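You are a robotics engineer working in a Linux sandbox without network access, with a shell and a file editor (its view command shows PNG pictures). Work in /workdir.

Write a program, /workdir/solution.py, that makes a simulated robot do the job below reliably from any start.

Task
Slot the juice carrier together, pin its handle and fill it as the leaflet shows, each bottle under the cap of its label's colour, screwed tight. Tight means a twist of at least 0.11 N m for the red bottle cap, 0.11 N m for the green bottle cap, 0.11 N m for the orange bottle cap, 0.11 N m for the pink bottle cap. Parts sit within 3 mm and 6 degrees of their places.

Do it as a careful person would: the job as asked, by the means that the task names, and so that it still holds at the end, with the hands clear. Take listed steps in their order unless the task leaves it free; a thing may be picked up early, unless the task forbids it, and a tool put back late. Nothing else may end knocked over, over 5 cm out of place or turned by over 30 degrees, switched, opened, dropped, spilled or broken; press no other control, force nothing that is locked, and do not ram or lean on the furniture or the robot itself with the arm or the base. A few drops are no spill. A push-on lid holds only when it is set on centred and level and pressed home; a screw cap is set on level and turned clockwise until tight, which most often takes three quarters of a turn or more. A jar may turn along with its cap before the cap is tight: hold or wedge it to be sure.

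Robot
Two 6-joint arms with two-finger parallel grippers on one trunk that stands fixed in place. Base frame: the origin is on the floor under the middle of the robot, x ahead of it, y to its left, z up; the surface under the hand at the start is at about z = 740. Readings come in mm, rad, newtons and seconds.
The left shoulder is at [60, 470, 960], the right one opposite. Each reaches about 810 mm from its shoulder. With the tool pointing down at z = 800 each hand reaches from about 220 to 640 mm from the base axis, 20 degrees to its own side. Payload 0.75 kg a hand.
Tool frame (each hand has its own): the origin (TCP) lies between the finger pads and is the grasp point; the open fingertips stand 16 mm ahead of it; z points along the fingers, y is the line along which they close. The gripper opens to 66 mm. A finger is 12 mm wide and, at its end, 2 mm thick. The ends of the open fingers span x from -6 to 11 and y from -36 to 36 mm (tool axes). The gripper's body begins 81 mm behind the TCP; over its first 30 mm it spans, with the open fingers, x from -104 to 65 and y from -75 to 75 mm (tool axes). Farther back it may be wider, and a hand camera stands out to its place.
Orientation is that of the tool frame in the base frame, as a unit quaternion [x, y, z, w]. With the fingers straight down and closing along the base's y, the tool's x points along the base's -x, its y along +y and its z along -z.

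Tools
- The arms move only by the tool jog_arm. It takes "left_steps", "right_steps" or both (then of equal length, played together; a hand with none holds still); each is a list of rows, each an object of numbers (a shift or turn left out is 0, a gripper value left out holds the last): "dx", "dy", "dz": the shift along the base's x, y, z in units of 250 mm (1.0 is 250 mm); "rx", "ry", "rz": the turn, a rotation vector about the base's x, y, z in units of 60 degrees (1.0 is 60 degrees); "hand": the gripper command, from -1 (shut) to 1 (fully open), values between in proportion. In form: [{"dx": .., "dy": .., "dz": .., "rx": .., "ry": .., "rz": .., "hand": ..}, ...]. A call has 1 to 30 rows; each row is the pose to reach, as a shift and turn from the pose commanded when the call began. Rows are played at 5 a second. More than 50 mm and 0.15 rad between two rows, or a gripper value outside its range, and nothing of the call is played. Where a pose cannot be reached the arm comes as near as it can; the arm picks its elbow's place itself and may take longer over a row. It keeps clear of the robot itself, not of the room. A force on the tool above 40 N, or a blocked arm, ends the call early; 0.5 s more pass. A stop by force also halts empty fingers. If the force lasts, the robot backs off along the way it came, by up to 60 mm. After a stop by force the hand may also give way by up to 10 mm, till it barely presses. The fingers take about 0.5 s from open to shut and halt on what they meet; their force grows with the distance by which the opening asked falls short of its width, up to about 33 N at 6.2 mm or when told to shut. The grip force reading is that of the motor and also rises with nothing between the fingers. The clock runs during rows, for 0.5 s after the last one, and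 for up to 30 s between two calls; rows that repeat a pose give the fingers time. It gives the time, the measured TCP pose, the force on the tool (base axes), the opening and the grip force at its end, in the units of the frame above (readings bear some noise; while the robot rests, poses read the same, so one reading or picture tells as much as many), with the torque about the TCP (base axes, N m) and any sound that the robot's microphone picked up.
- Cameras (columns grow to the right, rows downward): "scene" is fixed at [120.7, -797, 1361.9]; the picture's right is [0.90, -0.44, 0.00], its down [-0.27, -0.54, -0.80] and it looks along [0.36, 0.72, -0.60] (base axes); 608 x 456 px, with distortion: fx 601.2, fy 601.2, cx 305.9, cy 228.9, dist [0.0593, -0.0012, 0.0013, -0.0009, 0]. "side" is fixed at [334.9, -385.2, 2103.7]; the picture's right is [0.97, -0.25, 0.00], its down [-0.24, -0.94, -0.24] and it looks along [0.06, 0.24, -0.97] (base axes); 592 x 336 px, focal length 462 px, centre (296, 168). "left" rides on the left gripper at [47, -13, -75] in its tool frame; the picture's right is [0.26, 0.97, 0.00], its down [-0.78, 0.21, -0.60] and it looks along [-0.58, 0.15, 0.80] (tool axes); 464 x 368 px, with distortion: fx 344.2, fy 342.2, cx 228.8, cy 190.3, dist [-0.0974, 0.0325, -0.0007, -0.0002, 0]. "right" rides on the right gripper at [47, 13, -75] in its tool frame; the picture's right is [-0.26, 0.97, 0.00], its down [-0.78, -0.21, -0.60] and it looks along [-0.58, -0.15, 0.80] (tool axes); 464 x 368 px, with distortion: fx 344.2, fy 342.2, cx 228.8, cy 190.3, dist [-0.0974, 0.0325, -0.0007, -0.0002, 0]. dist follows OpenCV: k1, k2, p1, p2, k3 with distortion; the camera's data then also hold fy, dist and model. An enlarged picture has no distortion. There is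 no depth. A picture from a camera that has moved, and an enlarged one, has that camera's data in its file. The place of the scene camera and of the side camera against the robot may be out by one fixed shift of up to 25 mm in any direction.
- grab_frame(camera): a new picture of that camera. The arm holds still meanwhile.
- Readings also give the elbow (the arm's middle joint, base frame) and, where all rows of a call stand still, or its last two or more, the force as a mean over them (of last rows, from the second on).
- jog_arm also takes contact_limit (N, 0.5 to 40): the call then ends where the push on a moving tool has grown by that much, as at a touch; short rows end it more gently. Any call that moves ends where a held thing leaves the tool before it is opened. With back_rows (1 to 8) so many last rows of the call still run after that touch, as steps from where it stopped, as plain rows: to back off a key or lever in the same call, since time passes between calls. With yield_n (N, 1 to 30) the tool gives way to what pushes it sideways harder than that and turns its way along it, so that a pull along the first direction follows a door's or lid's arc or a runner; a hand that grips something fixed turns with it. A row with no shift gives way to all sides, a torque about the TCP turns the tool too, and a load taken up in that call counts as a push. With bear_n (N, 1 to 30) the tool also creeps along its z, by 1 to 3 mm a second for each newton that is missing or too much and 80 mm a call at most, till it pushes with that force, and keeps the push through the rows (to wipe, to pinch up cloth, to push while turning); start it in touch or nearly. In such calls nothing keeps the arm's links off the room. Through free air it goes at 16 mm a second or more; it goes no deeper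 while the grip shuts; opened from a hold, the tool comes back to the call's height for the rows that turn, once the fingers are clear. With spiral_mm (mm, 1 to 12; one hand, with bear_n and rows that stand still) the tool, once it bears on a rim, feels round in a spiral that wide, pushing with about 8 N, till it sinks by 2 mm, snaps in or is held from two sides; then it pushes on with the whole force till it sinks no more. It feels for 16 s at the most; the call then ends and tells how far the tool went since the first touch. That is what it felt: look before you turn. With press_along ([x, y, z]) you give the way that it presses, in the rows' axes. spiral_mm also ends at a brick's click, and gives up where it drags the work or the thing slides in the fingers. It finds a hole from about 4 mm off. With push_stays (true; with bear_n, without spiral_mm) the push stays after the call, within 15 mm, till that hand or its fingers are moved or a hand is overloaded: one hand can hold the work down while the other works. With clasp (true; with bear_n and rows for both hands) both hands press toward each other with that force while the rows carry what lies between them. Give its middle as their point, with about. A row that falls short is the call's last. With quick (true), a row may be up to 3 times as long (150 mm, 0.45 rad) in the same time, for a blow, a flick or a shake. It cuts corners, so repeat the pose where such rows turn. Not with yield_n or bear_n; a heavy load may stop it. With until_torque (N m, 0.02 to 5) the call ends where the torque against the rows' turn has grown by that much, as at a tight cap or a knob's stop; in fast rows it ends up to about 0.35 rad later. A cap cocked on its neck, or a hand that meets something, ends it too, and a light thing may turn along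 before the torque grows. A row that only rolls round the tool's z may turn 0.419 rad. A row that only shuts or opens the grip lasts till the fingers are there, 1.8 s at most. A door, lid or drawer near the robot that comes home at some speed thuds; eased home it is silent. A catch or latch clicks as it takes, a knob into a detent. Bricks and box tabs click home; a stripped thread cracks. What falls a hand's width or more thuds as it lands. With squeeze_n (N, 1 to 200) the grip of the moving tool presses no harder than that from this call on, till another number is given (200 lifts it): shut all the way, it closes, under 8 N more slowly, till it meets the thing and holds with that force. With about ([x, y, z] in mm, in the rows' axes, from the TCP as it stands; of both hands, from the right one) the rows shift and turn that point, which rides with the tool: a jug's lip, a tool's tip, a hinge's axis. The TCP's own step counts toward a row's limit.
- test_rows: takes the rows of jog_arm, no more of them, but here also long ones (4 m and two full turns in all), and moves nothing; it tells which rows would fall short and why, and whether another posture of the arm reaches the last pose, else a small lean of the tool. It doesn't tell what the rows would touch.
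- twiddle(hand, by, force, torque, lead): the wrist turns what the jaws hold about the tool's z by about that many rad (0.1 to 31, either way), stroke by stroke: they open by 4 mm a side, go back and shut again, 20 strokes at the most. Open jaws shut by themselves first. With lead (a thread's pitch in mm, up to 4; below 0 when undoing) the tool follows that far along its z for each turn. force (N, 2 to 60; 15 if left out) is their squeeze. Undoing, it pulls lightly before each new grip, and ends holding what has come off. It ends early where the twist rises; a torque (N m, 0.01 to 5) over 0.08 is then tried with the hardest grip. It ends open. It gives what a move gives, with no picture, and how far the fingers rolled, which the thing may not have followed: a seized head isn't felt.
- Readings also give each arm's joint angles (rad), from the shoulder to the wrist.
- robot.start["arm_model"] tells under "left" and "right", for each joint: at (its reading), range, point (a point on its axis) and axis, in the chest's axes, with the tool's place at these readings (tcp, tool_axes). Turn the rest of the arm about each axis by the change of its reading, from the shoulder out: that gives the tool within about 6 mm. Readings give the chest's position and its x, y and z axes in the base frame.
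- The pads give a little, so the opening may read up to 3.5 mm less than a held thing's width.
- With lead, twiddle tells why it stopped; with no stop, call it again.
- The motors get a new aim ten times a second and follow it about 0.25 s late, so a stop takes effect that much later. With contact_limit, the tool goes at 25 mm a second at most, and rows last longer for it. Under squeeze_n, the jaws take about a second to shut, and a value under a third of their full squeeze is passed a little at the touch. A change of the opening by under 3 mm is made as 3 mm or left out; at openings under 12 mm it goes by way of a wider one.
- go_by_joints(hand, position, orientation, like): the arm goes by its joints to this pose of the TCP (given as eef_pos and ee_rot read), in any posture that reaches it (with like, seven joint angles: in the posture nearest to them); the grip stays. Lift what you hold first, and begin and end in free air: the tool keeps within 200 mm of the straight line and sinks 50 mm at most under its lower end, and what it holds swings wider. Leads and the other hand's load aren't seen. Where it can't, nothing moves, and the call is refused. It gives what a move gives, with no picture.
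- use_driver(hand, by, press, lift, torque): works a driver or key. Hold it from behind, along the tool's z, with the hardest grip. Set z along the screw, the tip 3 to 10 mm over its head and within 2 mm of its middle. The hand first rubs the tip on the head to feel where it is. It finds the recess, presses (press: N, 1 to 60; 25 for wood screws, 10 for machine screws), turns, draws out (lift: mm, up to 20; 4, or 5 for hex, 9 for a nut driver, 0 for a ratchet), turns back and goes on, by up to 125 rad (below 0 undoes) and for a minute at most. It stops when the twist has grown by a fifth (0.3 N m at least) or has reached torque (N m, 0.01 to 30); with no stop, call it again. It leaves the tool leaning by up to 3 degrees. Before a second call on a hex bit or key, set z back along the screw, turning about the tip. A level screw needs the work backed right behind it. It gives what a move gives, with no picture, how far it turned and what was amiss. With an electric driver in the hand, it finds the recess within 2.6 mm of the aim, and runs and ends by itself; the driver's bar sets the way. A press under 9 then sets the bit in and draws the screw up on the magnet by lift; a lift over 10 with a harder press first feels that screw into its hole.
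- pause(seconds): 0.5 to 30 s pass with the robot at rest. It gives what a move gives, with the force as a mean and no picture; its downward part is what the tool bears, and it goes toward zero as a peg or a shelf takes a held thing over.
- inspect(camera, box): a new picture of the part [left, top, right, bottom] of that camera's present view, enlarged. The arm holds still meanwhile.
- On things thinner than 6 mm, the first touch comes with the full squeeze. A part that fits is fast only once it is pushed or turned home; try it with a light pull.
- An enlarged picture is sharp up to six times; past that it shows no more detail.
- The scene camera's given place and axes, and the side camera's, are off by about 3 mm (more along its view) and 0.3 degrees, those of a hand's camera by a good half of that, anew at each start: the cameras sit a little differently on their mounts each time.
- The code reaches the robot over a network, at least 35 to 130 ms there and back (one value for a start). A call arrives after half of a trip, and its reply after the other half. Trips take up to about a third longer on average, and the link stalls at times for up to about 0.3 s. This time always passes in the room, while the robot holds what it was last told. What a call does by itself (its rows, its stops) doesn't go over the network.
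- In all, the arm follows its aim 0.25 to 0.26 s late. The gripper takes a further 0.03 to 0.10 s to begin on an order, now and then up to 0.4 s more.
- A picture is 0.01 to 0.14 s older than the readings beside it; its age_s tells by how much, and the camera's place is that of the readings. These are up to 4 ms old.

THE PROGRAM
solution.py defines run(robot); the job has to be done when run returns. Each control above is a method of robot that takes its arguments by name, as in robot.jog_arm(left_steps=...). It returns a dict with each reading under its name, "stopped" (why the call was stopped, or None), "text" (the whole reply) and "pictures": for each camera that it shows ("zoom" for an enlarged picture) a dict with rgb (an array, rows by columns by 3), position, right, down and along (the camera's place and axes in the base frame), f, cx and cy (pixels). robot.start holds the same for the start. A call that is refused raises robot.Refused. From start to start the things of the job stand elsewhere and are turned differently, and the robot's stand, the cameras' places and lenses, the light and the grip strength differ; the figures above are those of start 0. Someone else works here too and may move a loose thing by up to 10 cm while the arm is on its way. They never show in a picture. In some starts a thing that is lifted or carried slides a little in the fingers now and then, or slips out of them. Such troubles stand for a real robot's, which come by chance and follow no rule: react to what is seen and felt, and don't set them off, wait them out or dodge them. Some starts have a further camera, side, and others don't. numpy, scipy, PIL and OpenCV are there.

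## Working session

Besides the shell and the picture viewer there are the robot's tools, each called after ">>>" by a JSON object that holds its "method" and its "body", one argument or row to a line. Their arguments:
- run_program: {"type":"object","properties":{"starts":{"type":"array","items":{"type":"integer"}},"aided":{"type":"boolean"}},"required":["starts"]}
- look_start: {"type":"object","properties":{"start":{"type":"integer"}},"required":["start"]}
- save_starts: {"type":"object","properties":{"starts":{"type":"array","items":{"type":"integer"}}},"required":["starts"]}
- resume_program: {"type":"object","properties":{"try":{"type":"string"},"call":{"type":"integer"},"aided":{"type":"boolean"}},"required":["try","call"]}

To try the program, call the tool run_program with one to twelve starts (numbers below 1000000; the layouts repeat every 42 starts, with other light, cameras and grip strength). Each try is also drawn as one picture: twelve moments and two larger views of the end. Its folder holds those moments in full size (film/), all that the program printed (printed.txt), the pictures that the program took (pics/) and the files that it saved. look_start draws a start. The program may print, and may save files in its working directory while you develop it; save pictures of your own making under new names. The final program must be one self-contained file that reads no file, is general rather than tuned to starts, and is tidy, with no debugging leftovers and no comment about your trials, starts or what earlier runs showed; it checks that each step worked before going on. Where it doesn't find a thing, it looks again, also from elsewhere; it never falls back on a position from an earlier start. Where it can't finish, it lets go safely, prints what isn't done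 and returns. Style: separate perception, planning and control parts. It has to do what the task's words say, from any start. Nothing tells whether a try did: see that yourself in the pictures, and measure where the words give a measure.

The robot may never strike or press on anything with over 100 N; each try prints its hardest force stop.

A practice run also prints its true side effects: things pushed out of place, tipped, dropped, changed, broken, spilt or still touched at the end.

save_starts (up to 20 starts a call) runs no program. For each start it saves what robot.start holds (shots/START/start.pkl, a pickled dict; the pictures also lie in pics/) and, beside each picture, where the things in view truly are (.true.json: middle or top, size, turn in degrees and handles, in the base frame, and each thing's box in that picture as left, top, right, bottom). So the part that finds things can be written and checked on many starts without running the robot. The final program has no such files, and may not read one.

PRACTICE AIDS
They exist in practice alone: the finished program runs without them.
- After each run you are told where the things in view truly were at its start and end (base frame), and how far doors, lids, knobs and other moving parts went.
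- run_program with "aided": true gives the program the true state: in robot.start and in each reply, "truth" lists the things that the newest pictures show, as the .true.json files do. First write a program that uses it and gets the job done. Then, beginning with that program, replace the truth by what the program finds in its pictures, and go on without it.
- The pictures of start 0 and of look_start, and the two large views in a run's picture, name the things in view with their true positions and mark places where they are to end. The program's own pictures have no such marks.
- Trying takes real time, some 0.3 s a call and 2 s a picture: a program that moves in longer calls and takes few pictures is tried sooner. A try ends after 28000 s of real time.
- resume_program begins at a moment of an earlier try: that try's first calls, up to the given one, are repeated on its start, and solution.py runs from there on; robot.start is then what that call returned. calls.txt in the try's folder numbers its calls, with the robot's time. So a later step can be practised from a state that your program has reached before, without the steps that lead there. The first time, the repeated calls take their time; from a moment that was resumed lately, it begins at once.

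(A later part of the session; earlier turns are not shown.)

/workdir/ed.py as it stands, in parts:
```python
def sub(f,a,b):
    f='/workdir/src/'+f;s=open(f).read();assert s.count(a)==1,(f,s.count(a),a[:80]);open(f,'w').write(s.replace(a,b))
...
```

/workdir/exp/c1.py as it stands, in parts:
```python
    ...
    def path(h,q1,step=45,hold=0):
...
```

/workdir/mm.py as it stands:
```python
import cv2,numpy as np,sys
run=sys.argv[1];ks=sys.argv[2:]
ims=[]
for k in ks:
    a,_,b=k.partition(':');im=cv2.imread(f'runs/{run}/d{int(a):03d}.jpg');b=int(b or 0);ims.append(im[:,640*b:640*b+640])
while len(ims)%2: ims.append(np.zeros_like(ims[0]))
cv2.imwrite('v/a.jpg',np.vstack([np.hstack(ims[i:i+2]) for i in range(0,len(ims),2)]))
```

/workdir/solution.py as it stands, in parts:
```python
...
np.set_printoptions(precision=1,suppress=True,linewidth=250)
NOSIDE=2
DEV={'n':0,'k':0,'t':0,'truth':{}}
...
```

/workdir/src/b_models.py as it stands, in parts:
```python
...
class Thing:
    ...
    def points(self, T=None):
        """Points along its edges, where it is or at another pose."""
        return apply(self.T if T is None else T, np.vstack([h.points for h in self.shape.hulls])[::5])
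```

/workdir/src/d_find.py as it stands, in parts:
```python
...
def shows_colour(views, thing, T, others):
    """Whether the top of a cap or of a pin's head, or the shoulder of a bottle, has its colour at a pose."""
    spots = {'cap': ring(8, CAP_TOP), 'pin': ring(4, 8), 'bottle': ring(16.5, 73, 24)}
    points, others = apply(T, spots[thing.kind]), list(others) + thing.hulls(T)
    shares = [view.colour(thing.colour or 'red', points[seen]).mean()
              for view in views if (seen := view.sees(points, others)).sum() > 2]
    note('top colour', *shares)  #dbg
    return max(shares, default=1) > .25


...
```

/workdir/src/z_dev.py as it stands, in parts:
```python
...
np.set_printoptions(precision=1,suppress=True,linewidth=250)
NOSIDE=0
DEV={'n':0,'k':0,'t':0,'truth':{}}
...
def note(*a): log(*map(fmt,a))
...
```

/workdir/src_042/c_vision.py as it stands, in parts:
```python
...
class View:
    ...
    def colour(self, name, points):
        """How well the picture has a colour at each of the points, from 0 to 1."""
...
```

>>> {"method": "resume_program", "body": {
  "try": "042_start67",
  "call": 625,
  "aided": true
}}

```text
start 67: the program ran to its end; ended at 980 s after 83 calls; force stops 0; side effects: none; picture: runs/044_start67/film.png
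truly, at the start (base frame, mm): carrier floor middle [450.0, 12.0, 762.0], turned -90.0 degrees; cross board middle [300.0, 242.0, 775.0], turned -91.0 degrees; cross board middle [334.0, 241.0, 775.0], turned -91.0 degrees; cross board middle [368.0, 241.0, 775.0], turned -91.0 degrees; side board middle [402.0, 241.0, 770.0], turned -91.0 degrees; side board middle [436.0, 240.0, 770.0], turned -91.0 degrees; handle board middle [470.0, 240.0, 814.0], turned -91.0 degrees; locking pin middle [276.0, -50.0, 748.0], turned -58.0 degrees; locking pin middle [321.0, 30.0, 748.0], turned 107.0 degrees; pomegranate juice bottle middle [417.0, -247.0, 788.0], turned -178.0 degrees; apple juice bottle middle [544.0, -250.0, 788.0], turned 177.0 degrees; orange juice bottle middle [575.0, -101.0, 788.0], turned -98.0 degrees; raspberry juice bottle middle [551.0, -324.0, 788.0], turned -142.0 degrees; red bottle cap middle [417.0, -148.0, 747.0], turned -127.0 degrees; green bottle cap middle [348.0, -205.0, 747.0], turned 152.0 degrees; orange bottle cap middle [483.0, -217.0, 747.0], turned 4.0 degrees
truly, at the end (base frame, mm): carrier floor middle [357.0, -46.0, 762.0], turned -121.0 degrees; cross board middle [384.0, -1.0, 778.0], turned 149.0 degrees; cross board middle [357.0, -46.0, 778.0], turned 149.0 degrees; cross board middle [331.0, -91.0, 778.0], turned -31.0 degrees; side board middle [312.0, -20.0, 782.0], turned -121.0 degrees; side board middle [402.0, -73.0, 782.0], turned 59.0 degrees; handle board middle [357.0, -46.0, 826.0], turned -121.0 degrees; locking pin middle [307.0, -113.0, 771.0], turned -121.0 degrees; locking pin middle [393.0, 31.0, 771.0], turned -122.0 degrees; pomegranate juice bottle middle [524.0, -121.0, 788.0], turned -68.0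 degrees; apple juice bottle middle [544.0, -250.0, 788.0], turned 177.0 degrees; orange juice bottle middle [394.0, -37.0, 805.0], turned 5.0 degrees; raspberry juice bottle middle [368.0, -79.0, 805.0], turned -161.0 degrees; red bottle cap middle [417.0, -148.0, 747.0], turned -127.0 degrees; green bottle cap middle [348.0, -205.0, 747.0], turned 152.0 degrees; orange bottle cap middle [483.0, -217.0, 747.0], turned 4.0 degrees
```

```bash
cd /workdir; cut -c1-220 runs/044_start67/log.txt; python mm.py 044_start67 59 60 61 62 63 64 2>&1 | tail -1
```

```text
moved? pink bottle ['side']
sure 0.14
fallen? 0.76
#58 c617 relocate pink bottle scene+side+scene m0.00/0 [-20.2 17.4 19.0 | -114.9 23.0 114.9] sd [0. 0. 0.]
plan pink bottle (right 5.53 36.00 42 0.00 [red bottle, green cap])
plan red bottle (right 1.22 12.00 42 0 [])
#59 c621 sight red bottle right+scene m0.79/221 [-0.5 -2.0 -0.5 | -0.0 -0.3 0.0] sd [0.2 0.4 0.7] colour 0.76
close_in miss [ 0.6 -0.4  1.6]
width 23.50
again 0.78 0.78 [0.9 -0.1 0.3 | -0.0 -0.4 -0.0]
#60 c635 load red bottle right+scene m0.78/193 [0.9 -0.1 0.3 | -0.0 -0.4 -0.0] sd [0.3 0.2 0.5]
   adv 0.70 0.41 [0.1 0.2 0. ]
   adv 0 0.31 [0.8 0.6 0. ]
plan pink bottle (right 1.92 45.00 42 0.00 [])
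#61 c649 sight pink bottle right+scene+side m0.77/321 [2.7 1.2 -1.8 | -0.0 0.3 0.4] sd [0.4 0.2 0.7] colour 0.81
close_in miss [-0.3  0.2 -0. ]
width 23.00
again 0.79 0.93 0.79 0.94 [-5.5 0.2 -0.3 | 0.4 3.1 -0.0]
#62 c662 load pink bottle right+scene m0.79/129 [-1.7 -0.2 -0.2 | 0.1 0.6 -0.0] sd [0.8 0.3 0.2] m0.93/647 [0.5 0.2 1.2 | -0.2 0.2 -0.1] sd [0.3 0.3 0.2]
again 0.74 0.92 0.72 0.92 [-3.0 0.2 -0.3 | 0.1 2.1 -0.0]
#63 c665 load pink bottle right+scene m0.74/106 [-1.0 -0.0 -0.2 | 0.1 0.8 -0.0] sd [0.9 0.3 0.2] m0.92/624 [-0.3 -0.3 0.9 | -0.2 0.2 0.0] sd [0.3 0.3 0.2]
   adv 50.41 49.86 [-0.5 -0.1  0. ]
   adv 47.41 47.53 [-0.1  0.2  0. ]
   adv 44.41 45.38 [1.  0.5 0. ]
   adv 0.00 1.87 [1.8 1.1 0. ]
#64 c687 seat pink bottle right+side m0.80/169 [2.5 -3.1 0.4 | -0.0 0.2 -0.0] sd [0.2 0.1 0.2] m0.97/1223 [-0.7 -0.2 0.3 | 0.2 -0.0 -0.0] sd [0.1 0.1 0.1]
top colour 0.50 0.36
MISFIT pink bottle [2.0 -2.5 0.8 | -0.1 -0.2 -0.0]
AUDIT cross boa [-0.5 -0.   1. ] y0 t0 | cross boa [0. 0. 1.] y0 t0 | cross boa [-0.   0.9  1. ] y0 t0 | side boar [0.9 0.  1. ] y0 t0 | side boar [-0.   0.5  1. ] y0 t0 | handle bo [0. 0. 1.] y0 t0 | locking p [-0.8 -0.
```

View /workdir/runs/044_start67/film.png

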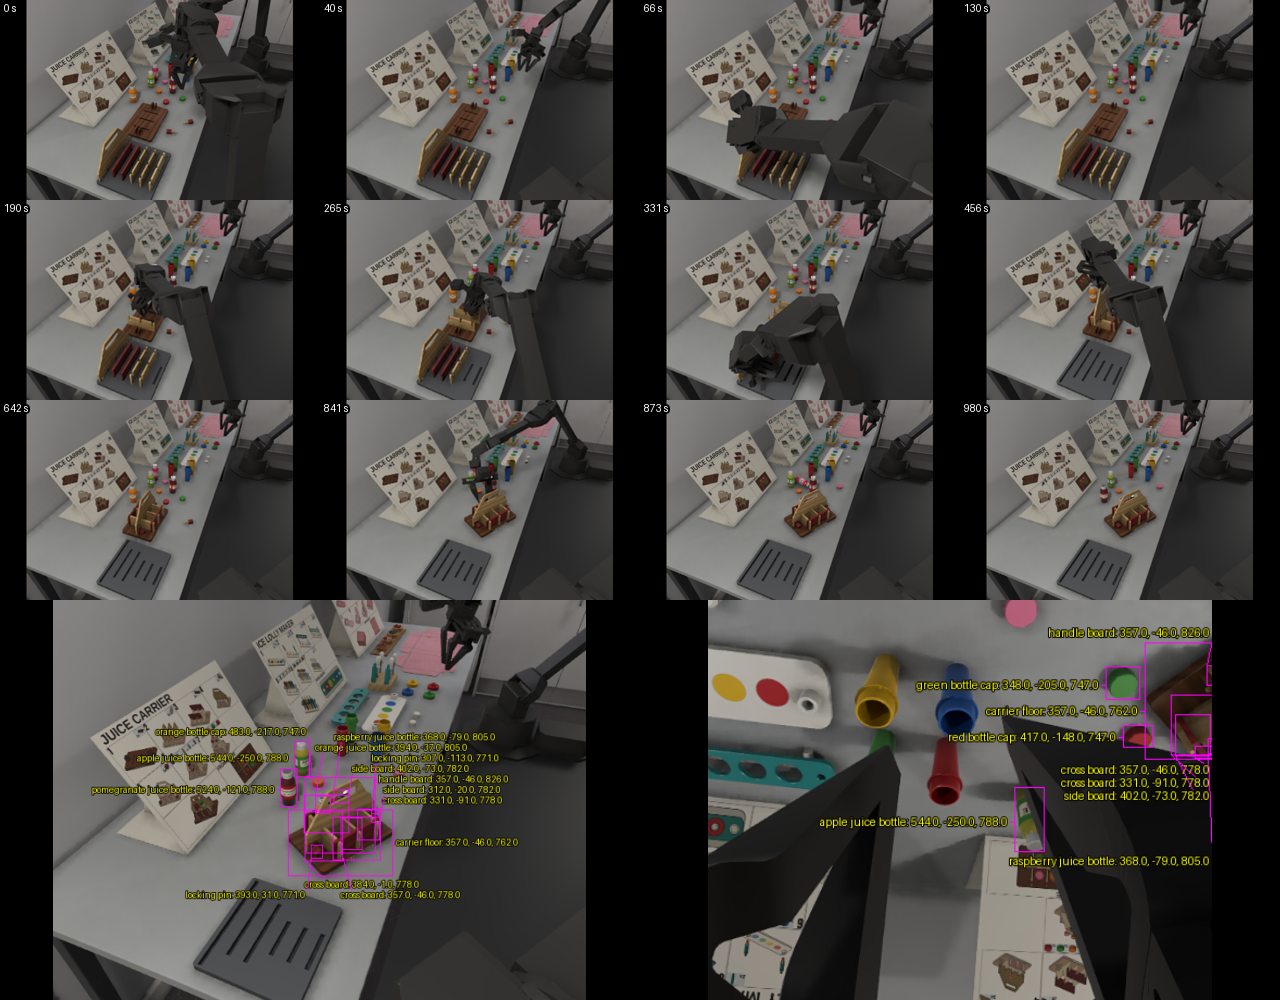

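```bash
cd /workdir && python mm.py 044_start67 64 61
```

```text
(no output)
```

View /workdir/v/a.jpg

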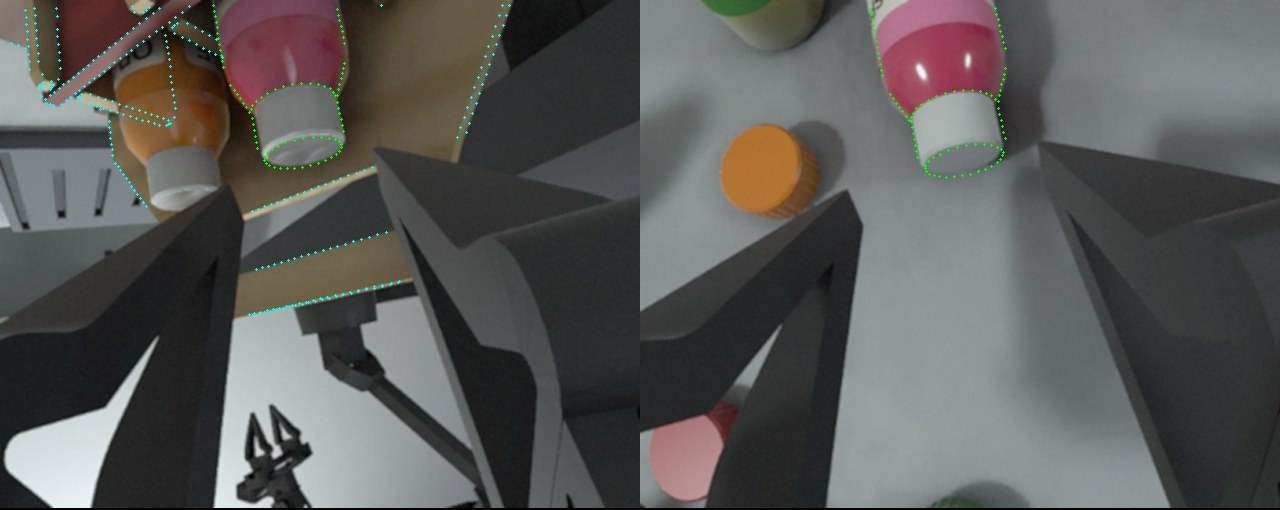

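```bash
cd /workdir && cat > /tmp/e2.py <<'EOF'
import sys
sys.path[:0]=['/workdir']
from ed import *
sub('d_find.py','''    shares = [view.colour(thing.colour or 'red', points[seen]).mean()
''','''    hues = [thing.colour] if thing.colour in ('green', 'orange') else ['red', 'pink']
    shares = [sum(view.colour(hue, points[seen]).mean() for hue in hues)
''')
sub('d_find.py',"note('top colour', *shares)","note('top colour', thing, *shares)")
EOF
python /tmp/e2.py && sed -i 's/^NOSIDE=0/NOSIDE=2/' src/z_dev.py && python build.py dev && sed -i 's/^NOSIDE=2/NOSIDE=0/' src/z_dev.py
```

```text
(no output)
```

>>> {"method": "run_program", "body": {
  "starts": [55,64,66,68,69,71,72],
  "aided": true
}}

```text
start 55: the program ran to its end; ended at 3955 s after 2510 calls; force stops 0; side effects: none; picture: runs/045_start55/film.png
truly, at the start (base frame, mm): carrier floor middle [441.0, 31.0, 762.0], turned -88.0 degrees; cross board middle [377.0, 294.0, 775.0], turned -96.0 degrees; cross board middle [411.0, 291.0, 775.0], turned -96.0 degrees; cross board middle [445.0, 287.0, 775.0], turned -96.0 degrees; side board middle [479.0, 284.0, 770.0], turned -96.0 degrees; side board middle [513.0, 280.0, 770.0], turned -96.0 degrees; handle board middle [546.0, 277.0, 814.0], turned -96.0 degrees; locking pin middle [421.0, -156.0, 748.0], turned -161.0 degrees; locking pin middle [317.0, 140.0, 748.0], turned 150.0 degrees; pomegranate juice bottle middle [642.0, -206.0, 788.0], turned -131.0 degrees; apple juice bottle middle [560.0, 100.0, 788.0], turned 160.0 degrees; orange juice bottle middle [301.0, -1.0, 788.0], turned -171.0 degrees; raspberry juice bottle middle [362.0, -126.0, 788.0], turned -169.0 degrees; red bottle cap middle [292.0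, -71.0, 747.0], turned 174.0 degrees; green bottle cap middle [311.0, 64.0, 747.0], turned 180.0 degrees; orange bottle cap middle [315.0, -287.0, 747.0], turned -137.0 degrees
truly, at the end (base frame, mm): carrier floor middle [405.0, -169.0, 762.0], turned -16.0 degrees; cross board middle [356.0, -154.0, 778.0], turned -106.0 degrees; cross board middle [406.0, -169.0, 778.0], turned -106.0 degrees; cross board middle [456.0, -183.0, 778.0], turned 74.0 degrees; side board middle [391.0, -219.0, 782.0], turned -16.0 degrees; side board middle [421.0, -119.0, 782.0], turned -16.0 degrees; handle board middle [406.0, -169.0, 826.0], turned -16.0 degrees; locking pin middle [484.0, -200.0, 771.0], turned -16.0 degrees; locking pin middle [323.0, -153.0, 771.0], turned -16.0 degrees; pomegranate juice bottle middle [373.0, -186.0, 805.0], turned 87.0 degrees; apple juice bottle middle [424.0, -202.0, 805.0], turned 78.0 degrees; orange juice bottle middle [387.0, -135.0, 805.0], turned -141.0 degrees; raspberry juice bottle middle [439.0, -151.0, 805.0], turned -96.0 degrees; red bottle cap middle [373.0, -186.0, 849.0], turned -99.0 degrees; green bottle cap middle [424.0, -202.0, 849.0], turned -54.0 degrees; orange bottle cap middle [387.0, -135.0, 849.0], turned 33.0 degrees
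side camera ignored
FAILED tightening the green cap <run_path>.Trouble: the green cap does not get tight
== end call 2510 t 3955.0 real 4284 peak MB 426 now 319 cpu 190

start 64: the program ran to its end; ended at 2477 s after 1707 calls; force stops 2, the hardest at 40 N; side effects: none; picture: runs/045_start64/film.png
truly, at the start (base frame, mm): carrier floor middle [527.0, -26.0, 762.0], turned -92.0 degrees; cross board middle [316.0, 235.0, 775.0], turned -90.0 degrees; cross board middle [350.0, 235.0, 775.0], turned -90.0 degrees; cross board middle [384.0, 235.0, 775.0], turned -90.0 degrees; side board middle [418.0, 235.0, 770.0], turned -90.0 degrees; side board middle [452.0, 236.0, 770.0], turned -90.0 degrees; handle board middle [486.0, 236.0, 814.0], turned -90.0 degrees; locking pin middle [279.0, -82.0, 748.0], turned -71.0 degrees; locking pin middle [383.0, 0.0, 748.0], turned 92.0 degrees; pomegranate juice bottle middle [607.0, -348.0, 788.0], turned 57.0 degrees; apple juice bottle middle [441.0, -231.0, 788.0], turned -170.0 degrees; orange juice bottle middle [334.0, -189.0, 788.0], turned -177.0 degrees; raspberry juice bottle middle [353.0, -265.0, 788.0], turned -146.0 degrees; red bottle cap middle [319.0, 59.0, 747.0], turned 33.0 degrees; green bottle cap middle [284.0, -19.0, 747.0], turned 161.0 degrees; orange bottle cap middle [576.0, -197.0, 747.0], turned -65.0 degrees
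truly, at the end (base frame, mm): carrier floor middle [380.0, -102.0, 762.0], turned -121.0 degrees; cross board middle [407.0, -57.0, 778.0], turned 148.0 degrees; cross board middle [380.0, -102.0, 778.0], turned 148.0 degrees; cross board middle [352.0, -146.0, 778.0], turned 148.0 degrees; side board middle [335.0, -74.0, 782.0], turned -121.0 degrees; side board middle [424.0, -129.0, 782.0], turned -122.0 degrees; handle board middle [380.0, -102.0, 826.0], turned -122.0 degrees; locking pin middle [328.0, -169.0, 771.0], turned -121.0 degrees; locking pin middle [416.0, -25.0, 771.0], turned -121.0 degrees; pomegranate juice bottle middle [372.0, -66.0, 805.0], turned -164.0 degrees; apple juice bottle middle [345.0, -110.0, 805.0], turned -126.0 degrees; orange juice bottle middle [416.0, -94.0, 805.0], turned 159.0 degrees; raspberry juice bottle middle [388.0, -136.0, 805.0], turned 118.0 degrees; red bottle cap middle [372.0, -66.0, 848.0], turned 127.0 degrees; green bottle cap middle [345.0, -110.0, 848.0], turned 137.0 degrees; orange bottle cap middle [416.0, -94.0, 849.0], turned 81.0 degrees
side camera ignored
== end call 1707 t 2476.5 real 2669 peak MB 362 now 316 cpu 168

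start 66: the program ran to its end; ended at 2655 s after 1821 calls; force stops 0; side effects: none; picture: runs/045_start66/film.png
truly, at the start (base frame, mm): carrier floor middle [419.0, -63.0, 762.0], turned -162.0 degrees; cross board middle [307.0, 153.0, 775.0], turned -80.0 degrees; cross board middle [340.0, 159.0, 775.0], turned -80.0 degrees; cross board middle [374.0, 165.0, 775.0], turned -80.0 degrees; side board middle [407.0, 171.0, 770.0], turned -80.0 degrees; side board middle [441.0, 177.0, 770.0], turned -80.0 degrees; handle board middle [474.0, 183.0, 814.0], turned -80.0 degrees; locking pin middle [230.0, 120.0, 748.0], turned 163.0 degrees; locking pin middle [234.0, -256.0, 748.0], turned 89.0 degrees; pomegranate juice bottle middle [332.0, -369.0, 788.0], turned 159.0 degrees; apple juice bottle middle [485.0, -310.0, 788.0], turned 9.0 degrees; orange juice bottle middle [527.0, -413.0, 788.0], turned -135.0 degrees; raspberry juice bottle middle [644.0, -300.0, 788.0], turned -100.0 degrees; red bottle cap middle [266.0, -199.0, 747.0], turned 80.0 degrees; green bottle cap middle [210.0, -83.0, 747.0], turned 95.0 degrees; orange bottle cap middle [251.0, -300.0, 747.0], turned 57.0 degrees
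truly, at the end (base frame, mm): carrier floor middle [282.0, -72.0, 762.0], turned 79.0 degrees; cross board middle [272.0, -123.0, 778.0], turned -11.0 degrees; cross board middle [282.0, -72.0, 778.0], turned 169.0 degrees; cross board middle [292.0, -21.0, 778.0], turned -11.0 degrees; side board middle [333.0, -82.0, 782.0], turned -101.0 degrees; side board middle [230.0, -62.0, 782.0], turned -101.0 degrees; handle board middle [282.0, -72.0, 826.0], turned -101.0 degrees; locking pin middle [306.0, 9.0, 771.0], turned 79.0 degrees; locking pin middle [273.0, -156.0, 771.0], turned 79.0 degrees; pomegranate juice bottle middle [301.0, -103.0, 805.0], turned -75.0 degrees; apple juice bottle middle [312.0, -52.0, 805.0], turned 13.0 degrees; orange juice bottle middle [252.0, -93.0, 805.0], turned -9.0 degrees; raspberry juice bottle middle [261.0, -43.0, 805.0], turned 98.0 degrees; red bottle cap middle [301.0, -103.0, 849.0], turned 125.0 degrees; green bottle cap middle [312.0, -52.0, 849.0], turned 19.0 degrees; orange bottle cap middle [252.0, -93.0, 848.0], turned -83.0 degrees
== end call 1821 t 2655.0 real 2815 peak MB 420 now 325 cpu 154

start 68: the program ran to its end; ended at 2600 s after 1810 calls; force stops 0; side effects: none; picture: runs/045_start68/film.png
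truly, at the start (base frame, mm): carrier floor middle [505.0, -64.0, 762.0], turned -92.0 degrees; cross board middle [406.0, 183.0, 775.0], turned -90.0 degrees; cross board middle [440.0, 183.0, 775.0], turned -90.0 degrees; cross board middle [474.0, 183.0, 775.0], turned -90.0 degrees; side board middle [508.0, 184.0, 770.0], turned -90.0 degrees; side board middle [542.0, 184.0, 770.0], turned -90.0 degrees; handle board middle [576.0, 184.0, 814.0], turned -90.0 degrees; locking pin middle [323.0, -289.0, 748.0], turned -68.0 degrees; locking pin middle [325.0, 121.0, 748.0], turned 78.0 degrees; pomegranate juice bottle middle [352.0, -409.0, 788.0], turned -74.0 degrees; apple juice bottle middle [622.0, -178.0, 788.0], turned 12.0 degrees; orange juice bottle middle [616.0, -75.0, 788.0], turned -104.0 degrees; raspberry juice bottle middle [521.0, -250.0, 788.0], turned -167.0 degrees; red bottle cap middle [382.0, -36.0, 747.0], turned 113.0 degrees; green bottle cap middle [603.0, -317.0, 747.0], turned 105.0 degrees; orange bottle cap middle [386.0, -285.0, 747.0], turned 139.0 degrees
truly, at the end (base frame, mm): carrier floor middle [395.0, -86.0, 762.0], turned -123.0 degrees; cross board middle [424.0, -42.0, 778.0], turned -33.0 degrees; cross board middle [396.0, -86.0, 778.0], turned -33.0 degrees; cross board middle [367.0, -129.0, 778.0], turned -33.0 degrees; side board middle [352.0, -57.0, 782.0], turned -123.0 degrees; side board middle [439.0, -114.0, 782.0], turned -123.0 degrees; handle board middle [396.0, -86.0, 826.0], turned -123.0 degrees; locking pin middle [342.0, -152.0, 771.0], turned -123.0 degrees; locking pin middle [435.0, -11.0, 771.0], turned -124.0 degrees; pomegranate juice bottle middle [388.0, -50.0, 805.0], turned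 16.0 degrees; apple juice bottle middle [360.0, -93.0, 805.0], turned -175.0 degrees; orange juice bottle middle [432.0, -78.0, 805.0], turned -138.0 degrees; raspberry juice bottle middle [403.0, -122.0, 805.0], turned -88.0 degrees; red bottle cap middle [388.0, -50.0, 849.0], turned -149.0 degrees; green bottle cap middle [360.0, -93.0, 848.0], turned 114.0 degrees; orange bottle cap middle [432.0, -78.0, 849.0], turned -152.0 degrees
side camera ignored
== end call 1810 t 2599.5 real 2774 peak MB 358 now 321 cpu 152

start 69: the program ran to its end; ended at 2753 s after 1856 calls; force stops 1, the hardest at 48 N; side effects: none; picture: runs/045_start69/film.png
truly, at the start (base frame, mm): carrier floor middle [433.0, 80.0, 762.0], turned -95.0 degrees; cross board middle [334.0, 338.0, 775.0], turned -86.0 degrees; cross board middle [368.0, 340.0, 775.0], turned -86.0 degrees; cross board middle [402.0, 343.0, 775.0], turned -86.0 degrees; side board middle [436.0, 345.0, 770.0], turned -86.0 degrees; side board middle [470.0, 347.0, 770.0], turned -86.0 degrees; handle board middle [503.0, 350.0, 814.0], turned -86.0 degrees; locking pin middle [263.0, -49.0, 748.0], turned -103.0 degrees; locking pin middle [275.0, 93.0, 748.0], turned -72.0 degrees; pomegranate juice bottle middle [283.0, -227.0, 788.0], turned 171.0 degrees; apple juice bottle middle [341.0, -150.0, 788.0], turned 53.0 degrees; orange juice bottle middle [597.0, -263.0, 788.0], turned -16.0 degrees; raspberry juice bottle middle [562.0, -12.0, 788.0], turned -26.0 degrees; red bottle cap middle [424.0, -119.0, 747.0], turned -11.0 degrees; green bottle cap middle [571.0, 135.0, 747.0], turned -18.0 degrees; orange bottle cap middle [259.0, 12.0, 747.0], turned 153.0 degrees
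truly, at the end (base frame, mm): carrier floor middle [375.0, 79.0, 762.0], turned -55.0 degrees; cross board middle [346.0, 121.0, 778.0], turned -145.0 degrees; cross board middle [375.0, 79.0, 778.0], turned -145.0 degrees; cross board middle [405.0, 36.0, 778.0], turned -145.0 degrees; side board middle [332.0, 49.0, 782.0], turned -56.0 degrees; side board middle [418.0, 108.0, 782.0], turned 125.0 degrees; handle board middle [375.0, 78.0, 826.0], turned -56.0 degrees; locking pin middle [320.0, 143.0, 771.0], turned -56.0 degrees; locking pin middle [415.0, 5.0, 771.0], turned -56.0 degrees; pomegranate juice bottle middle [340.0, 86.0, 805.0], turned -76.0 degrees; apple juice bottle middle [369.0, 43.0, 805.0], turned 97.0 degrees; orange juice bottle middle [381.0, 116.0, 805.0], turned -136.0 degrees; raspberry juice bottle middle [411.0, 72.0, 805.0], turned 113.0 degrees; red bottle cap middle [340.0, 86.0, 849.0], turned -25.0 degrees; green bottle cap middle [369.0, 43.0, 848.0], turned 25.0 degrees; orange bottle cap middle [381.0, 116.0, 848.0], turned 166.0 degrees
side camera ignored
== end call 1856 t 2753.4 real 2858 peak MB 382 now 328 cpu 168

start 71: the program ran to its end; ended at 3050 s after 2211 calls; force stops 0; side effects: lollies leaflet was pushed out of place; picture: runs/045_start71/film.png
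truly, at the start (base frame, mm): carrier floor middle [440.0, 5.0, 762.0], turned -90.0 degrees; cross board middle [322.0, 231.0, 775.0], turned -88.0 degrees; cross board middle [356.0, 232.0, 775.0], turned -88.0 degrees; cross board middle [390.0, 234.0, 775.0], turned -88.0 degrees; side board middle [424.0, 235.0, 770.0], turned -88.0 degrees; side board middle [458.0, 237.0, 770.0], turned -88.0 degrees; handle board middle [492.0, 238.0, 814.0], turned -88.0 degrees; locking pin middle [577.0, 46.0, 748.0], turned -177.0 degrees; locking pin middle [325.0, 32.0, 748.0], turned -60.0 degrees; pomegranate juice bottle middle [667.0, -179.0, 788.0], turned 86.0 degrees; apple juice bottle middle [297.0, -62.0, 788.0], turned -164.0 degrees; orange juice bottle middle [438.0, -157.0, 788.0], turned -107.0 degrees; raspberry juice bottle middle [567.0, 170.0, 788.0], turned 144.0 degrees; red bottle cap middle [329.0, -130.0, 747.0], turned -73.0 degrees; green bottle cap middle [258.0, -215.0, 747.0], turned 61.0 degrees; orange bottle cap middle [292.0, -294.0, 747.0], turned 88.0 degrees
truly, at the end (base frame, mm): carrier floor middle [360.0, -152.0, 762.0], turned -75.0 degrees; cross board middle [346.0, -101.0, 778.0], turned -165.0 degrees; cross board middle [360.0, -151.0, 778.0], turned -165.0 degrees; cross board middle [374.0, -201.0, 778.0], turned -165.0 degrees; side board middle [310.0, -165.0, 782.0], turned -75.0 degrees; side board middle [411.0, -137.0, 782.0], turned 105.0 degrees; handle board middle [361.0, -151.0, 826.0], turned -75.0 degrees; locking pin middle [374.0, -235.0, 771.0], turned -75.0 degrees; locking pin middle [330.0, -73.0, 771.0], turned -75.0 degrees; pomegranate juice bottle middle [329.0, -134.0, 805.0], turned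 -70.0 degrees; apple juice bottle middle [342.0, -184.0, 805.0], turned -43.0 degrees; orange juice bottle middle [378.0, -120.0, 805.0], turned 87.0 degrees; raspberry juice bottle middle [393.0, -172.0, 805.0], turned 31.0 degrees; red bottle cap middle [329.0, -134.0, 849.0], turned 91.0 degrees; green bottle cap middle [342.0, -184.0, 848.0], turned -39.0 degrees; orange bottle cap middle [378.0, -120.0, 849.0], turned -177.0 degrees
== end call 2211 t 3050.2 real 3248 peak MB 401 now 336 cpu 220

start 72: the program ran to its end; ended at 2908 s after 2018 calls; force stops 0; side effects: none; picture: runs/045_start72/film.png
truly, at the start (base frame, mm): carrier floor middle [492.0, -55.0, 762.0], turned -88.0 degrees; cross board middle [362.0, 176.0, 775.0], turned -83.0 degrees; cross board middle [396.0, 180.0, 775.0], turned -83.0 degrees; cross board middle [430.0, 184.0, 775.0], turned -83.0 degrees; side board middle [463.0, 188.0, 770.0], turned -83.0 degrees; side board middle [497.0, 193.0, 770.0], turned -83.0 degrees; handle board middle [531.0, 197.0, 814.0], turned -83.0 degrees; locking pin middle [289.0, 90.0, 748.0], turned 7.0 degrees; locking pin middle [477.0, -204.0, 748.0], turned -76.0 degrees; pomegranate juice bottle middle [638.0, -99.0, 788.0], turned 17.0 degrees; apple juice bottle middle [349.0, 16.0, 788.0], turned 3.0 degrees; orange juice bottle middle [554.0, -256.0, 788.0], turned -44.0 degrees; raspberry juice bottle middle [389.0, -228.0, 788.0], turned -100.0 degrees; red bottle cap middle [467.0, -277.0, 747.0], turned -161.0 degrees; green bottle cap middle [316.0, -87.0, 747.0], turned -137.0 degrees; orange bottle cap middle [636.0, -344.0, 747.0], turned -125.0 degrees
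truly, at the end (base frame, mm): carrier floor middle [363.0, -160.0, 762.0], turned -76.0 degrees; cross board middle [350.0, -110.0, 778.0], turned 14.0 degrees; cross board middle [363.0, -160.0, 778.0], turned 14.0 degrees; cross board middle [376.0, -211.0, 778.0], turned 14.0 degrees; side board middle [312.0, -173.0, 782.0], turned 104.0 degrees; side board middle [413.0, -148.0, 782.0], turned 104.0 degrees; handle board middle [363.0, -160.0, 826.0], turned 104.0 degrees; locking pin middle [335.0, -81.0, 771.0], turned -76.0 degrees; locking pin middle [375.0, -244.0, 771.0], turned -75.0 degrees; pomegranate juice bottle middle [332.0, -143.0, 805.0], turned 157.0 degrees; apple juice bottle middle [344.0, -191.0, 805.0], turned 157.0 degrees; orange juice bottle middle [382.0, -130.0, 805.0], turned -132.0 degrees; raspberry juice bottle middle [394.0, -179.0, 805.0], turned 112.0 degrees; red bottle cap middle [332.0, -143.0, 849.0], turned 99.0 degrees; green bottle cap middle [344.0, -191.0, 848.0], turned -73.0 degrees; orange bottle cap middle [382.0, -130.0, 849.0], turned 45.0 degrees
== end call 2018 t 2907.3 real 3044 peak MB 374 now 318 cpu 186
```

```bash
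cd /workdir; for s in 55 64 66 68 69 71 72; do echo "=== $s"; grep -E "TROUBLE|CHECK|!c|FAILED|jam|pin off|down\?" runs/045_start$s/log.txt | grep -v "until_torque\|torque against\|twist" | cut -c1-170 | head -50; done
```

```text
=== 55
jam
jam
pin off [-0.1 -0.6 -0.3] sunk 13.00
pin off [-2.4  0.1 -1.4] sunk 10.00
down? 5.01 0.28
down? -0.29 0.94
down? 5.51 0.09
down? -0.78 2.73
down? 0.91 1.30
down? 0.92 2.16
TROUBLE 0 Trouble('the green cap does not get tight') 1694 (tighten_cap) (tighten)
TROUBLE 1 Trouble('the green cap does not get tight') 1846 (tighten_cap) (tighten)
TROUBLE 2 Trouble('the green cap does not get tight') 2011 (tighten_cap) (tighten)
TROUBLE 3 Trouble('the green cap does not get tight') 2164 (tighten_cap) (tighten)
TROUBLE 4 Trouble('the green cap does not get tight') 2322 (tighten_cap) (tighten)
CHECK orange [-1.3  0.8]
CHECK pink [ 0.2 -0.4]
CHECK red [ 0.3 -0.2]
CHECK green [ 1.4 -1.4]
=== 64
pin off [-9.8 -0.2 -1.5] sunk 2.00
pin off [-5.  -0.3  0.8] sunk 6.00
pin off [-6.2  0.4 -0.9] sunk 7.00
   !c581 jog_arm stopped in row 1 (right hand): the force on the tool passed its limit at 40 N (the readings are from after the stop); the commanded pose is now the measu
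down? 0.23 1.72
down? 0.75 1.31
down? -0.47 2.68
down? -0.33 2.61
   !c1511 jog_arm stopped in row 7 (right hand): the force on the tool passed its limit at 40 N (the readings are from after the stop); the commanded pose is now the meas
CHECK orange [-0.1  0.8]
CHECK pink [-0.6 -1. ]
CHECK red [-0.4  0.5]
CHECK green [-0.4  0.4]
=== 66
jam
pin off [-0.4  0.3 -0.6] sunk 11.00
pin off [-2.7  0.6  1. ] sunk 12.00
down? -0.47 3.43
down? -0.47 3.63
down? -0.68 3.63
down? -0.46 3.93
CHECK orange [-0.1 -0.6]
CHECK pink [-0.9 -0.4]
CHECK red [-0.9  1.3]
CHECK green [0.1 0.2]
=== 68
pin off [-0.8 -0.2 -1.9] sunk 10.00
pin off [ 0.4  0.5 -1.1] sunk 12.00
down? -0.69 3.68
down? -0.45 3.46
down? -0.50 3.43
down? -0.38 3.73
CHECK orange [-1.1  0. ]
CHECK pink [-0.1  0.1]
CHECK red [ 0.1 -0.6]
CHECK green [-0.6 -0.1]
=== 69
pin off [-1.   0.3 -1.1] sunk 12.00
pin off [-2.5 -0.3 -0.7] sunk 9.00
down? -0.31 1.08
   !c963 jog_arm stopped in row 7 (left hand): the force on the tool passed its limit at 48 N (the readings are from after the stop); the commanded pose is now the measur
down? -0.08 1.39
down? -0.80 2.89
down? -0.50 2.85
TROUBLE 0 Missing('the pin is not where it should be') 1727 (look) (seating)
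CHECK orange [-2.3 -0.2]
CHECK pink [-0.9  0.3]
CHECK red [-0.5  0.9]
CHECK green [-0.2  1. ]
=== 71
pin off [ 0.7  0.7 -0.7] sunk 14.00
pin off [-2.5  0.5 -0.8] sunk 10.00
   !c876 jog_arm stopped in row 18 (right hand): the held thing left the tool; the commanded pose is now the measured one ['heard: thud', 'stopped in row 18 (right hand):
TROUBLE 0 Missing('the green bottle is not where it should be') 876 (follow) (send)
TROUBLE 1 OutOfReach('there is no room to set the green bottle down') 908 (transfer) (berth)
down? -1.12 2.67
down? -0.45 2.62
down? -0.75 3.29
down? -0.84 3.03
CHECK orange [-0.5 -0.7]
CHECK pink [ 1.4 -0.1]
CHECK red [0.1 0.2]
CHECK green [-0.  -0.8]
=== 72
jam
pin off [-14.3  -2.6  -1.1] sunk 0.00
pin off [-12.8  -1.2  -0.6] sunk 1.00
pin off [-3.7  0.  -0.6] sunk 9.00
pin off [-1.7  0.4  0.8] sunk 16.00
down? -0.56 1.53
down? -0.35 3.01
down? -0.46 2.77
down? -0.41 3.29
CHECK orange [ 1.3 -0.3]
CHECK pink [-0.1 -0.4]
CHECK red [1.6 0.7]
CHECK green [-1.5 -0.2]
```

```bash
cd /workdir && for s in 55 64 66 68 69 71 72; do grep AUDIT runs/045_start$s/log.txt | tail -1 | tr '|' '\n' | grep -v "boa\|handle" | tr '\n' '|' | sed 's/  */ /g'; echo; done; grep -h "top colour" runs/045_*/log.txt | awk '{m=0; for(i=3;i<=NF;i++) if($i+0>m) m=$i+0; if (m<0.7) print}' | sort | uniq -c
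```

```text
 locking p [ 0.5 -0.1 0.8] y0 t2 | locking p [0.8 0.7 0.8] y0 t2 | pomegrana [-0.1 0.8 1.2] y0 t0 | apple jui [ 1.4 -0.5 1.2] y0 t0 | orange ju [-0.7 1.7 1.2] y0 t0 | raspberry [1.7 0.7 1.2] y0 t0 | red bottl [-0.1 0.8 0.5] y0 t0 | green bot [ 1.4 -0.5 0.5] y0 t0 | orange bo [-0.7 1.7 0.5] y0 t0|
 locking p [ 0.2 -2.2 0.8] y0 t2 | locking p [-0.5 -0.9 0.8] y0 t3 | pomegrana [-0.7 0.6 1.2] y0 t0 | apple jui [-1.1 0.1 1.2] y0 t0 | orange ju [0.6 0.7 1.2] y0 t0 | raspberry [-1. -1.6 1.2] y0 t0 | red bottl [-0.7 0.6 -0.5] y0 t0 | green bot [-1.1 0.1 -0.5] y0 t0 | orange bo [0.6 0.7 0.5] y0 t0|
 locking p [ 0.1 -0.2 0.8] y0 t3 | locking p [-0.2 0.7 0.8] y0 t2 | pomegrana [-0.8 1.4 1.2] y0 t0 | apple jui [-0.6 0.4 1.2] y0 t0 | orange ju [-0.3 -0.6 1.2] y0 t0 | raspberry [-1.5 0.1 1.2] y0 t0 | red bottl [-0.8 1.4 0.5] y0 t0 | green bot [-0.6 0.4 0.5] y0 t0 | orange bo [-0.3 -0.6 -0.5] y0 t0|
 locking p [ 0.2 -0.6 0.8] y0 t4 | locking p [-0.7 0.6 0.8] y-1 t3 | pomegrana [-0.4 0.5 1.2] y0 t0 | apple jui [-1.1 0.5 1.2] y0 t0 | orange ju [-0.9 0.7 1.2] y0 t0 | raspberry [-0.2 0.3 1.2] y0 t0 | red bottl [-0.4 0.5 0.5] y0 t0 | green bot [-1.1 0.5 -0.5] y0 t0 | orange bo [-0.9 0.7 0.5] y0 t0|
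 locking p [ 0. -0.4 0.8] y-1 t3 | locking p [-0.4 -1.8 0.8] y-1 t2 | pomegrana [0.2 1.3 1.2] y0 t0 | apple jui [0. 0.4 1.2] y0 t0 | orange ju [-0.9 0.1 1.2] y0 t0 | raspberry [ 0.4 -0.5 1.2] y0 t0 | red bottl [0.2 1.3 0.5] y0 t0 | green bot [ 0. 0.4 -0.5] y0 t0 | orange bo [-0.9 0.1 -0.5] y0 t0|
 locking p [-0.2 -0.1 0.8] y0 t2 | locking p [-0.1 -0.6 0.8] y0 t2 | pomegrana [0.6 0.7 1.2] y0 t0 | apple jui [0.3 0.3 1.2] y0 t0 | orange ju [-0.3 -0.3 1.2] y0 t0 | raspberry [1.9 0.7 1.2] y0 t0 | red bottl [0.6 0.7 0.5] y0 t0 | green bot [ 0.3 0.3 -0.5] y0 t0 | orange bo [-0.3 -0.3 0.5] y0 t0|
 locking p [ 0.6 -0.2 0.8] y0 t2 | locking p [ 0.4 -0.8 0.8] y1 t3 | pomegrana [2. 0. 1.2] y0 t0 | apple jui [-0.5 0.1 1.2] y0 t0 | orange ju [ 1.5 -0.3 1.2] y0 t0 | raspberry [-0.1 -0.5 1.2] y0 t0 | red bottl [2. 0. 0.5] y0 t0 | green bot [-0.5 0.1 -0.5] y0 t0 | orange bo [ 1.5 -0.3 0.5] y0 t0|
      1 top colour green bottle 0.33
      1 top colour green bottle 0.62
      1 top colour green bottle 0.66 0.49
      1 top colour green bottle 0.69
      1 top colour green bottle 0.69 0.44
      1 top colour orange bottle 0.55 0.68
      1 top colour orange bottle 0.62 0.63
      1 top colour pin 0.02
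      1 top colour pin 0.10
      1 top colour pin 0.34
      1 top colour pin 0.50
      1 top colour pin 0.68
      1 top colour pink bottle 0.50
      1 top colour pink bottle 0.58 0.45
      1 top colour pink bottle 0.62 0.52
      1 top colour pink bottle 0.68 0.64 0.68
      1 top colour red bottle 0.40 0.48
      1 top colour red bottle 0.45 0.57
      1 top colour red bottle 0.45 0.64 0.32
      1 top colour red bottle 0.49 0.48
      1 top colour red bottle 0.51 0.42
      1 top colour red bottle 0.52
      1 top colour red bottle 0.53 0.69 0.38
      1 top colour red bottle 0.54
      1 top colour red bottle 0.55
      1 top colour red bottle 0.55 0.52 0.60
      1 top colour red bottle 0.57 0.56
      1 top colour red bottle 0.61 0.47
```

```bash
cd /workdir && awk '/== step 23/,/TROUBLE 1/' runs/045_start55/log.txt | grep -v "^#\|top colour\|!c\|adv" | cut -c1-190 | head -90
```

```text
== step 23 screwing the green cap on call 1430 t 2193.8 real 2290 peak MB 426 now 318 cpu 157
MISFIT green bottle [-1.5 -0.8 1.3 | 0.0 -0.0 -0.0]
plan green cap (right 1.70 12.00 46 0.00 [])
close_in miss [ 0.3 -0.2 -0.4]
width 29.40
cap at [ 2.2 -0.2  4.6] 1.11 strokes right 2.74 22.00 40.00
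  TRUE view | off [ 2.6 -0.5] byaw 166.00 0 cap z 853.00 0 yaw -151.00 rel 43.00
close_in miss [-0.5 -0.2  0.4]
down? 0.92 2.16
== step 24 tightening the green cap call 1553 t 2380.5 real 2524 peak MB 426 now 318 cpu 159
cap at [ 1.1  3.6 -0.2] 0.03 strokes right 3.15 22.00 30.00
  TRUE view | off [ 0.8 -3.2] byaw 85.00 0 cap z 849.00 0 yaw -30.00 rel -115.00
close_in miss [0.1 0.7 0.5]
nudge miss [-0.1 -0.1  0.5] by [ 0.4 -7.5]
   wring 838.66 0.02 -0.01 None drawn 3.64 [-0.3 -3.9 -1.6] [ 9.3  5.4 21.9]
  TRUE top 18.0 840.9 rock 0.8 | off [3.9 4.3] byaw 65.00 0 cap z 849.00 0 yaw -59.00 rel -124.00
   wring 839.12 -0.00 -0.04 None drawn 1.23 [ 0.4 -1.5 -0.1] [11.1  7.3 23.7]
  TRUE top 18.0 839.4 rock 1.5 | off [3.9 4.3] byaw 48.00 0 cap z 849.00 0 yaw -82.00 rel -130.00
   wring 838.91 0.06 0.04 None drawn -1.02 [-0.   1.1 -0.1] [10.   7.5 21.4]
  TRUE top 18.0 839.8 rock 1.8 | off [4.6 3.1] byaw 45.00 0 cap z 849.00 0 yaw -85.00 rel -130.00
   wring 838.84 0.07 0.01 None drawn 0.46 [-0.1 -0.4  0. ] [11.1  6.8 21.2]
  TRUE top 18.0 839.6 rock 1.6 | off [3.9 4.3] byaw 30.00 0 cap z 849.00 0 yaw -99.00 rel -129.00
   wring 838.86 -0.06 -0.11 None drawn -0.57 [-0.1  0.7  0.3] [12.8  8.4 22. ]
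  TRUE top 18.0 839.5 rock 1.7 | off [3.9 4.3] byaw 27.00 0 cap z 849.00 0 yaw -103.00 rel -130.00
   wring 838.86 0.06 0.03 None drawn 1.30 [-0.6 -1.2  0. ] [11.5  7.3 21.4]
  TRUE top 18.0 839.6 rock 1.5 | off [3.9 4.3] byaw 17.00 0 cap z 849.00 0 yaw -113.00 rel -130.00
   wring 839.02 0.09 0.04 None drawn 0.88 [ 1.2 -1.5 -0.2] [11.3  7.4 21.8]
  TRUE top 18.0 839.6 rock 1.8 | off [3.9 4.3] byaw 2.00 0 cap z 849.00 0 yaw -128.00 rel -130.00
   wring 838.79 -0.09 -0.10 None drawn 0.41 [ 1.8 -1.2  0.1] [10.1  7.4 21.8]
  TRUE top 18.0 839.7 rock 2.0 | off [3.9 4.3] byaw -9.00 0 cap z 849.00 0 yaw -138.00 rel -129.00
   wring 839.36 0.03 0.01 None drawn 0.27 [ 0.3 -0.4  0.5] [10.5  8.2 20.1]
  TRUE top 18.0 839.5 rock 2.1 | off [3.6 3.3] byaw -16.00 0 cap z 849.00 0 yaw -146.00 rel -130.00
   wring 839.01 0.05 0.03 None drawn 3.48 [ 0.6 -4.  -0.3] [11.7  6.4 20.2]
  TRUE top 18.0 840.1 rock 2.1 | off [5.1 5. ] byaw -34.00 0 cap z 849.00 0 yaw -164.00 rel -130.00
   wring 839.29 -0.00 -0.01 None drawn 1.16 [ 0.4 -1.4  0.2] [11.2  7.9 22.2]
  TRUE top 18.0 839.7 rock 2.8 | off [4.8 4. ] byaw -38.00 0 cap z 849.00 0 yaw -167.00 rel -129.00
   wring 839.09 0.04 0.02 None drawn 1.50 [-1.  -1.2  0.3] [10.8  7.4 20.5]
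  TRUE top 18.0 840.0 rock 3.0 | off [3.9 4.3] byaw -40.00 0 cap z 849.00 0 yaw -170.00 rel -130.00
   wring 838.91 -0.09 -0.10 None drawn 0.50 [ 1.2 -1.1  0.7] [12.4  7.2 21.6]
  TRUE top 18.0 839.8 rock 3.3 | off [3.9 4.3] byaw -42.00 0 cap z 849.00 0 yaw -172.00 rel -130.00
   wring 839.28 0.03 -0.00 None drawn 0.17 [ 0.4 -0.4  0.5] [10.9  8.6 20.8]
  TRUE top 18.0 839.6 rock 3.4 | off [3.6 3.3] byaw -45.00 0 cap z 849.00 0 yaw -175.00 rel -130.00
TROUBLE 0 Trouble('the green cap does not get tight') 1694 (tighten_cap) (tighten)
match 0.85
cap at [ 3.6 -2.8  0.4] 0.04 strokes right 2.09 16.00 50.00
  TRUE view | off [3.6 3.3] byaw -45.00 0 cap z 849.00 0 yaw -175.00 rel -130.00
close_in miss [0.1 0.4 0.3]
nudge miss [ 0.2 -0.2 -1.4] by [-0.3 -0.7]
   wring 838.65 0.06 0.13 None drawn 1.73 [-1.6 -1.2 -1.4] [12.   8.6 20.8]
  TRUE top 18.0 841.1 rock 0.8 | off [4.1 5.3] byaw -56.00 0 cap z 849.00 0 yaw 174.00 rel -130.00
   wring 838.73 -0.04 -0.08 None drawn 0.66 [-1.4 -0.1  0.1] [12.5  8.4 20.2]
  TRUE top 18.0 839.6 rock 1.1 | off [3.9 4.3] byaw -62.00 0 cap z 849.00 0 yaw 168.00 rel -130.00
   wring 838.76 -0.01 -0.04 None drawn 0.90 [ 0.2 -1.1 -0.1] [ 9.   6.6 22. ]
  TRUE top 18.0 839.4 rock 1.3 | off [4.1 5.3] byaw -82.00 0 cap z 849.00 0 yaw 148.00 rel -130.00
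   wring 839.01 0.03 0.05 None drawn 1.54 [-0.2 -1.6  0.4] [10.3  8.1 21.8]
  TRUE top 18.0 839.5 rock 1.5 | off [4.3 2.1] byaw -99.00 0 cap z 849.00 0 yaw 130.00 rel -131.00
   wring 839.13 0.03 0.01 None drawn 2.05 [ 0.7 -2.6 -0.1] [10.   7.8 22.3]
  TRUE top 18.0 839.7 rock 1.8 | off [4.8 4. ] byaw -117.00 0 cap z 849.00 0 yaw 113.00 rel -130.00
   wring 838.86 0.03 0.02 None drawn -0.29 [ 1.2 -0.3 -0. ] [10.5  7.7 21.3]
  TRUE top 18.0 839.8 rock 2.2 | off [4.8 4. ] byaw -123.00 0 cap z 849.00 0 yaw 106.00 rel -131.00
   wring 839.27 -0.06 -0.04 None drawn -1.17 [1.4 0.6 0.4] [12.8 10.  21.8]
  TRUE top 18.0 839.6 rock 2.1 | off [5.1 2.5] byaw -129.00 0 cap z 849.00 0 yaw 101.00 rel -130.00
   wring 838.98 0.03 -0.03 None drawn 1.75 [ 0.7 -2.3 -0. ] [10.1  7.3 22. ]
  TRUE top 18.0 840.0 rock 1.9 | off [5.1 2.5] byaw -145.00 0 cap z 849.00 0 yaw 85.00 rel -130.00
   wring 838.82 0.06 0.11 None drawn -0.21 [ 1.3 -0.4  0.3] [10.3  7.6 22.1]
  TRUE top 18.0 839.7 rock 2.2 | off [5.3 3.5] byaw -151.00 0 cap z 849.00 0 yaw 79.00 rel -130.00
   wring 839.06 0.04 0.01 None drawn 0.20 [ 2.9 -1.7  0. ] [ 9.1  6.2 22.4]
  TRUE top 18.0 839.5 rock 2.2 | off [4.4 3.8] byaw -174.00 0 cap z 849.00 0 yaw 56.00 rel -130.00
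   wring 839.09 -0.06 -0.04 None drawn -1.00 [1.3 0.5 0.4] [12.1  9.6 19.6]
  TRUE top 18.0 839.8 rock 2.2 | off [5.1 2.5] byaw -179.00 0 cap z 849.00 0 yaw 50.00 rel -131.00
   wring 839.11 -0.05 -0.06 None drawn -0.05 [ 1.6 -0.7  0.2] [10.6  7.5 22. ]
  TRUE top 18.0 839.8 rock 2.0 | off [5.3 3.5] byaw 171.00 0 cap z 849.00 0 yaw 41.00 rel -130.00
   wring 838.96 -0.06 -0.06 None drawn -0.17 [0.1 0.1 0.1] [11.6  9.8 21.2]
  TRUE top 18.0 839.8 rock 2.0 | off [4.8 1.6] byaw 168.00 0 cap z 849.00 0 yaw 38.00 rel -130.00
   wring 838.80 0.07 0.08 None drawn 2.69 [ 1.4 -3.7 -0.1] [11.2  7.8 22.2]
  TRUE top 18.0 839.7 rock 2.0 | off [4.7 4.7] byaw 144.00 0 cap z 849.00 0 yaw 14.00 rel -130.00
TROUBLE 1 Trouble('the green cap does not get tight') 1846 (tighten_cap) (tighten)
```

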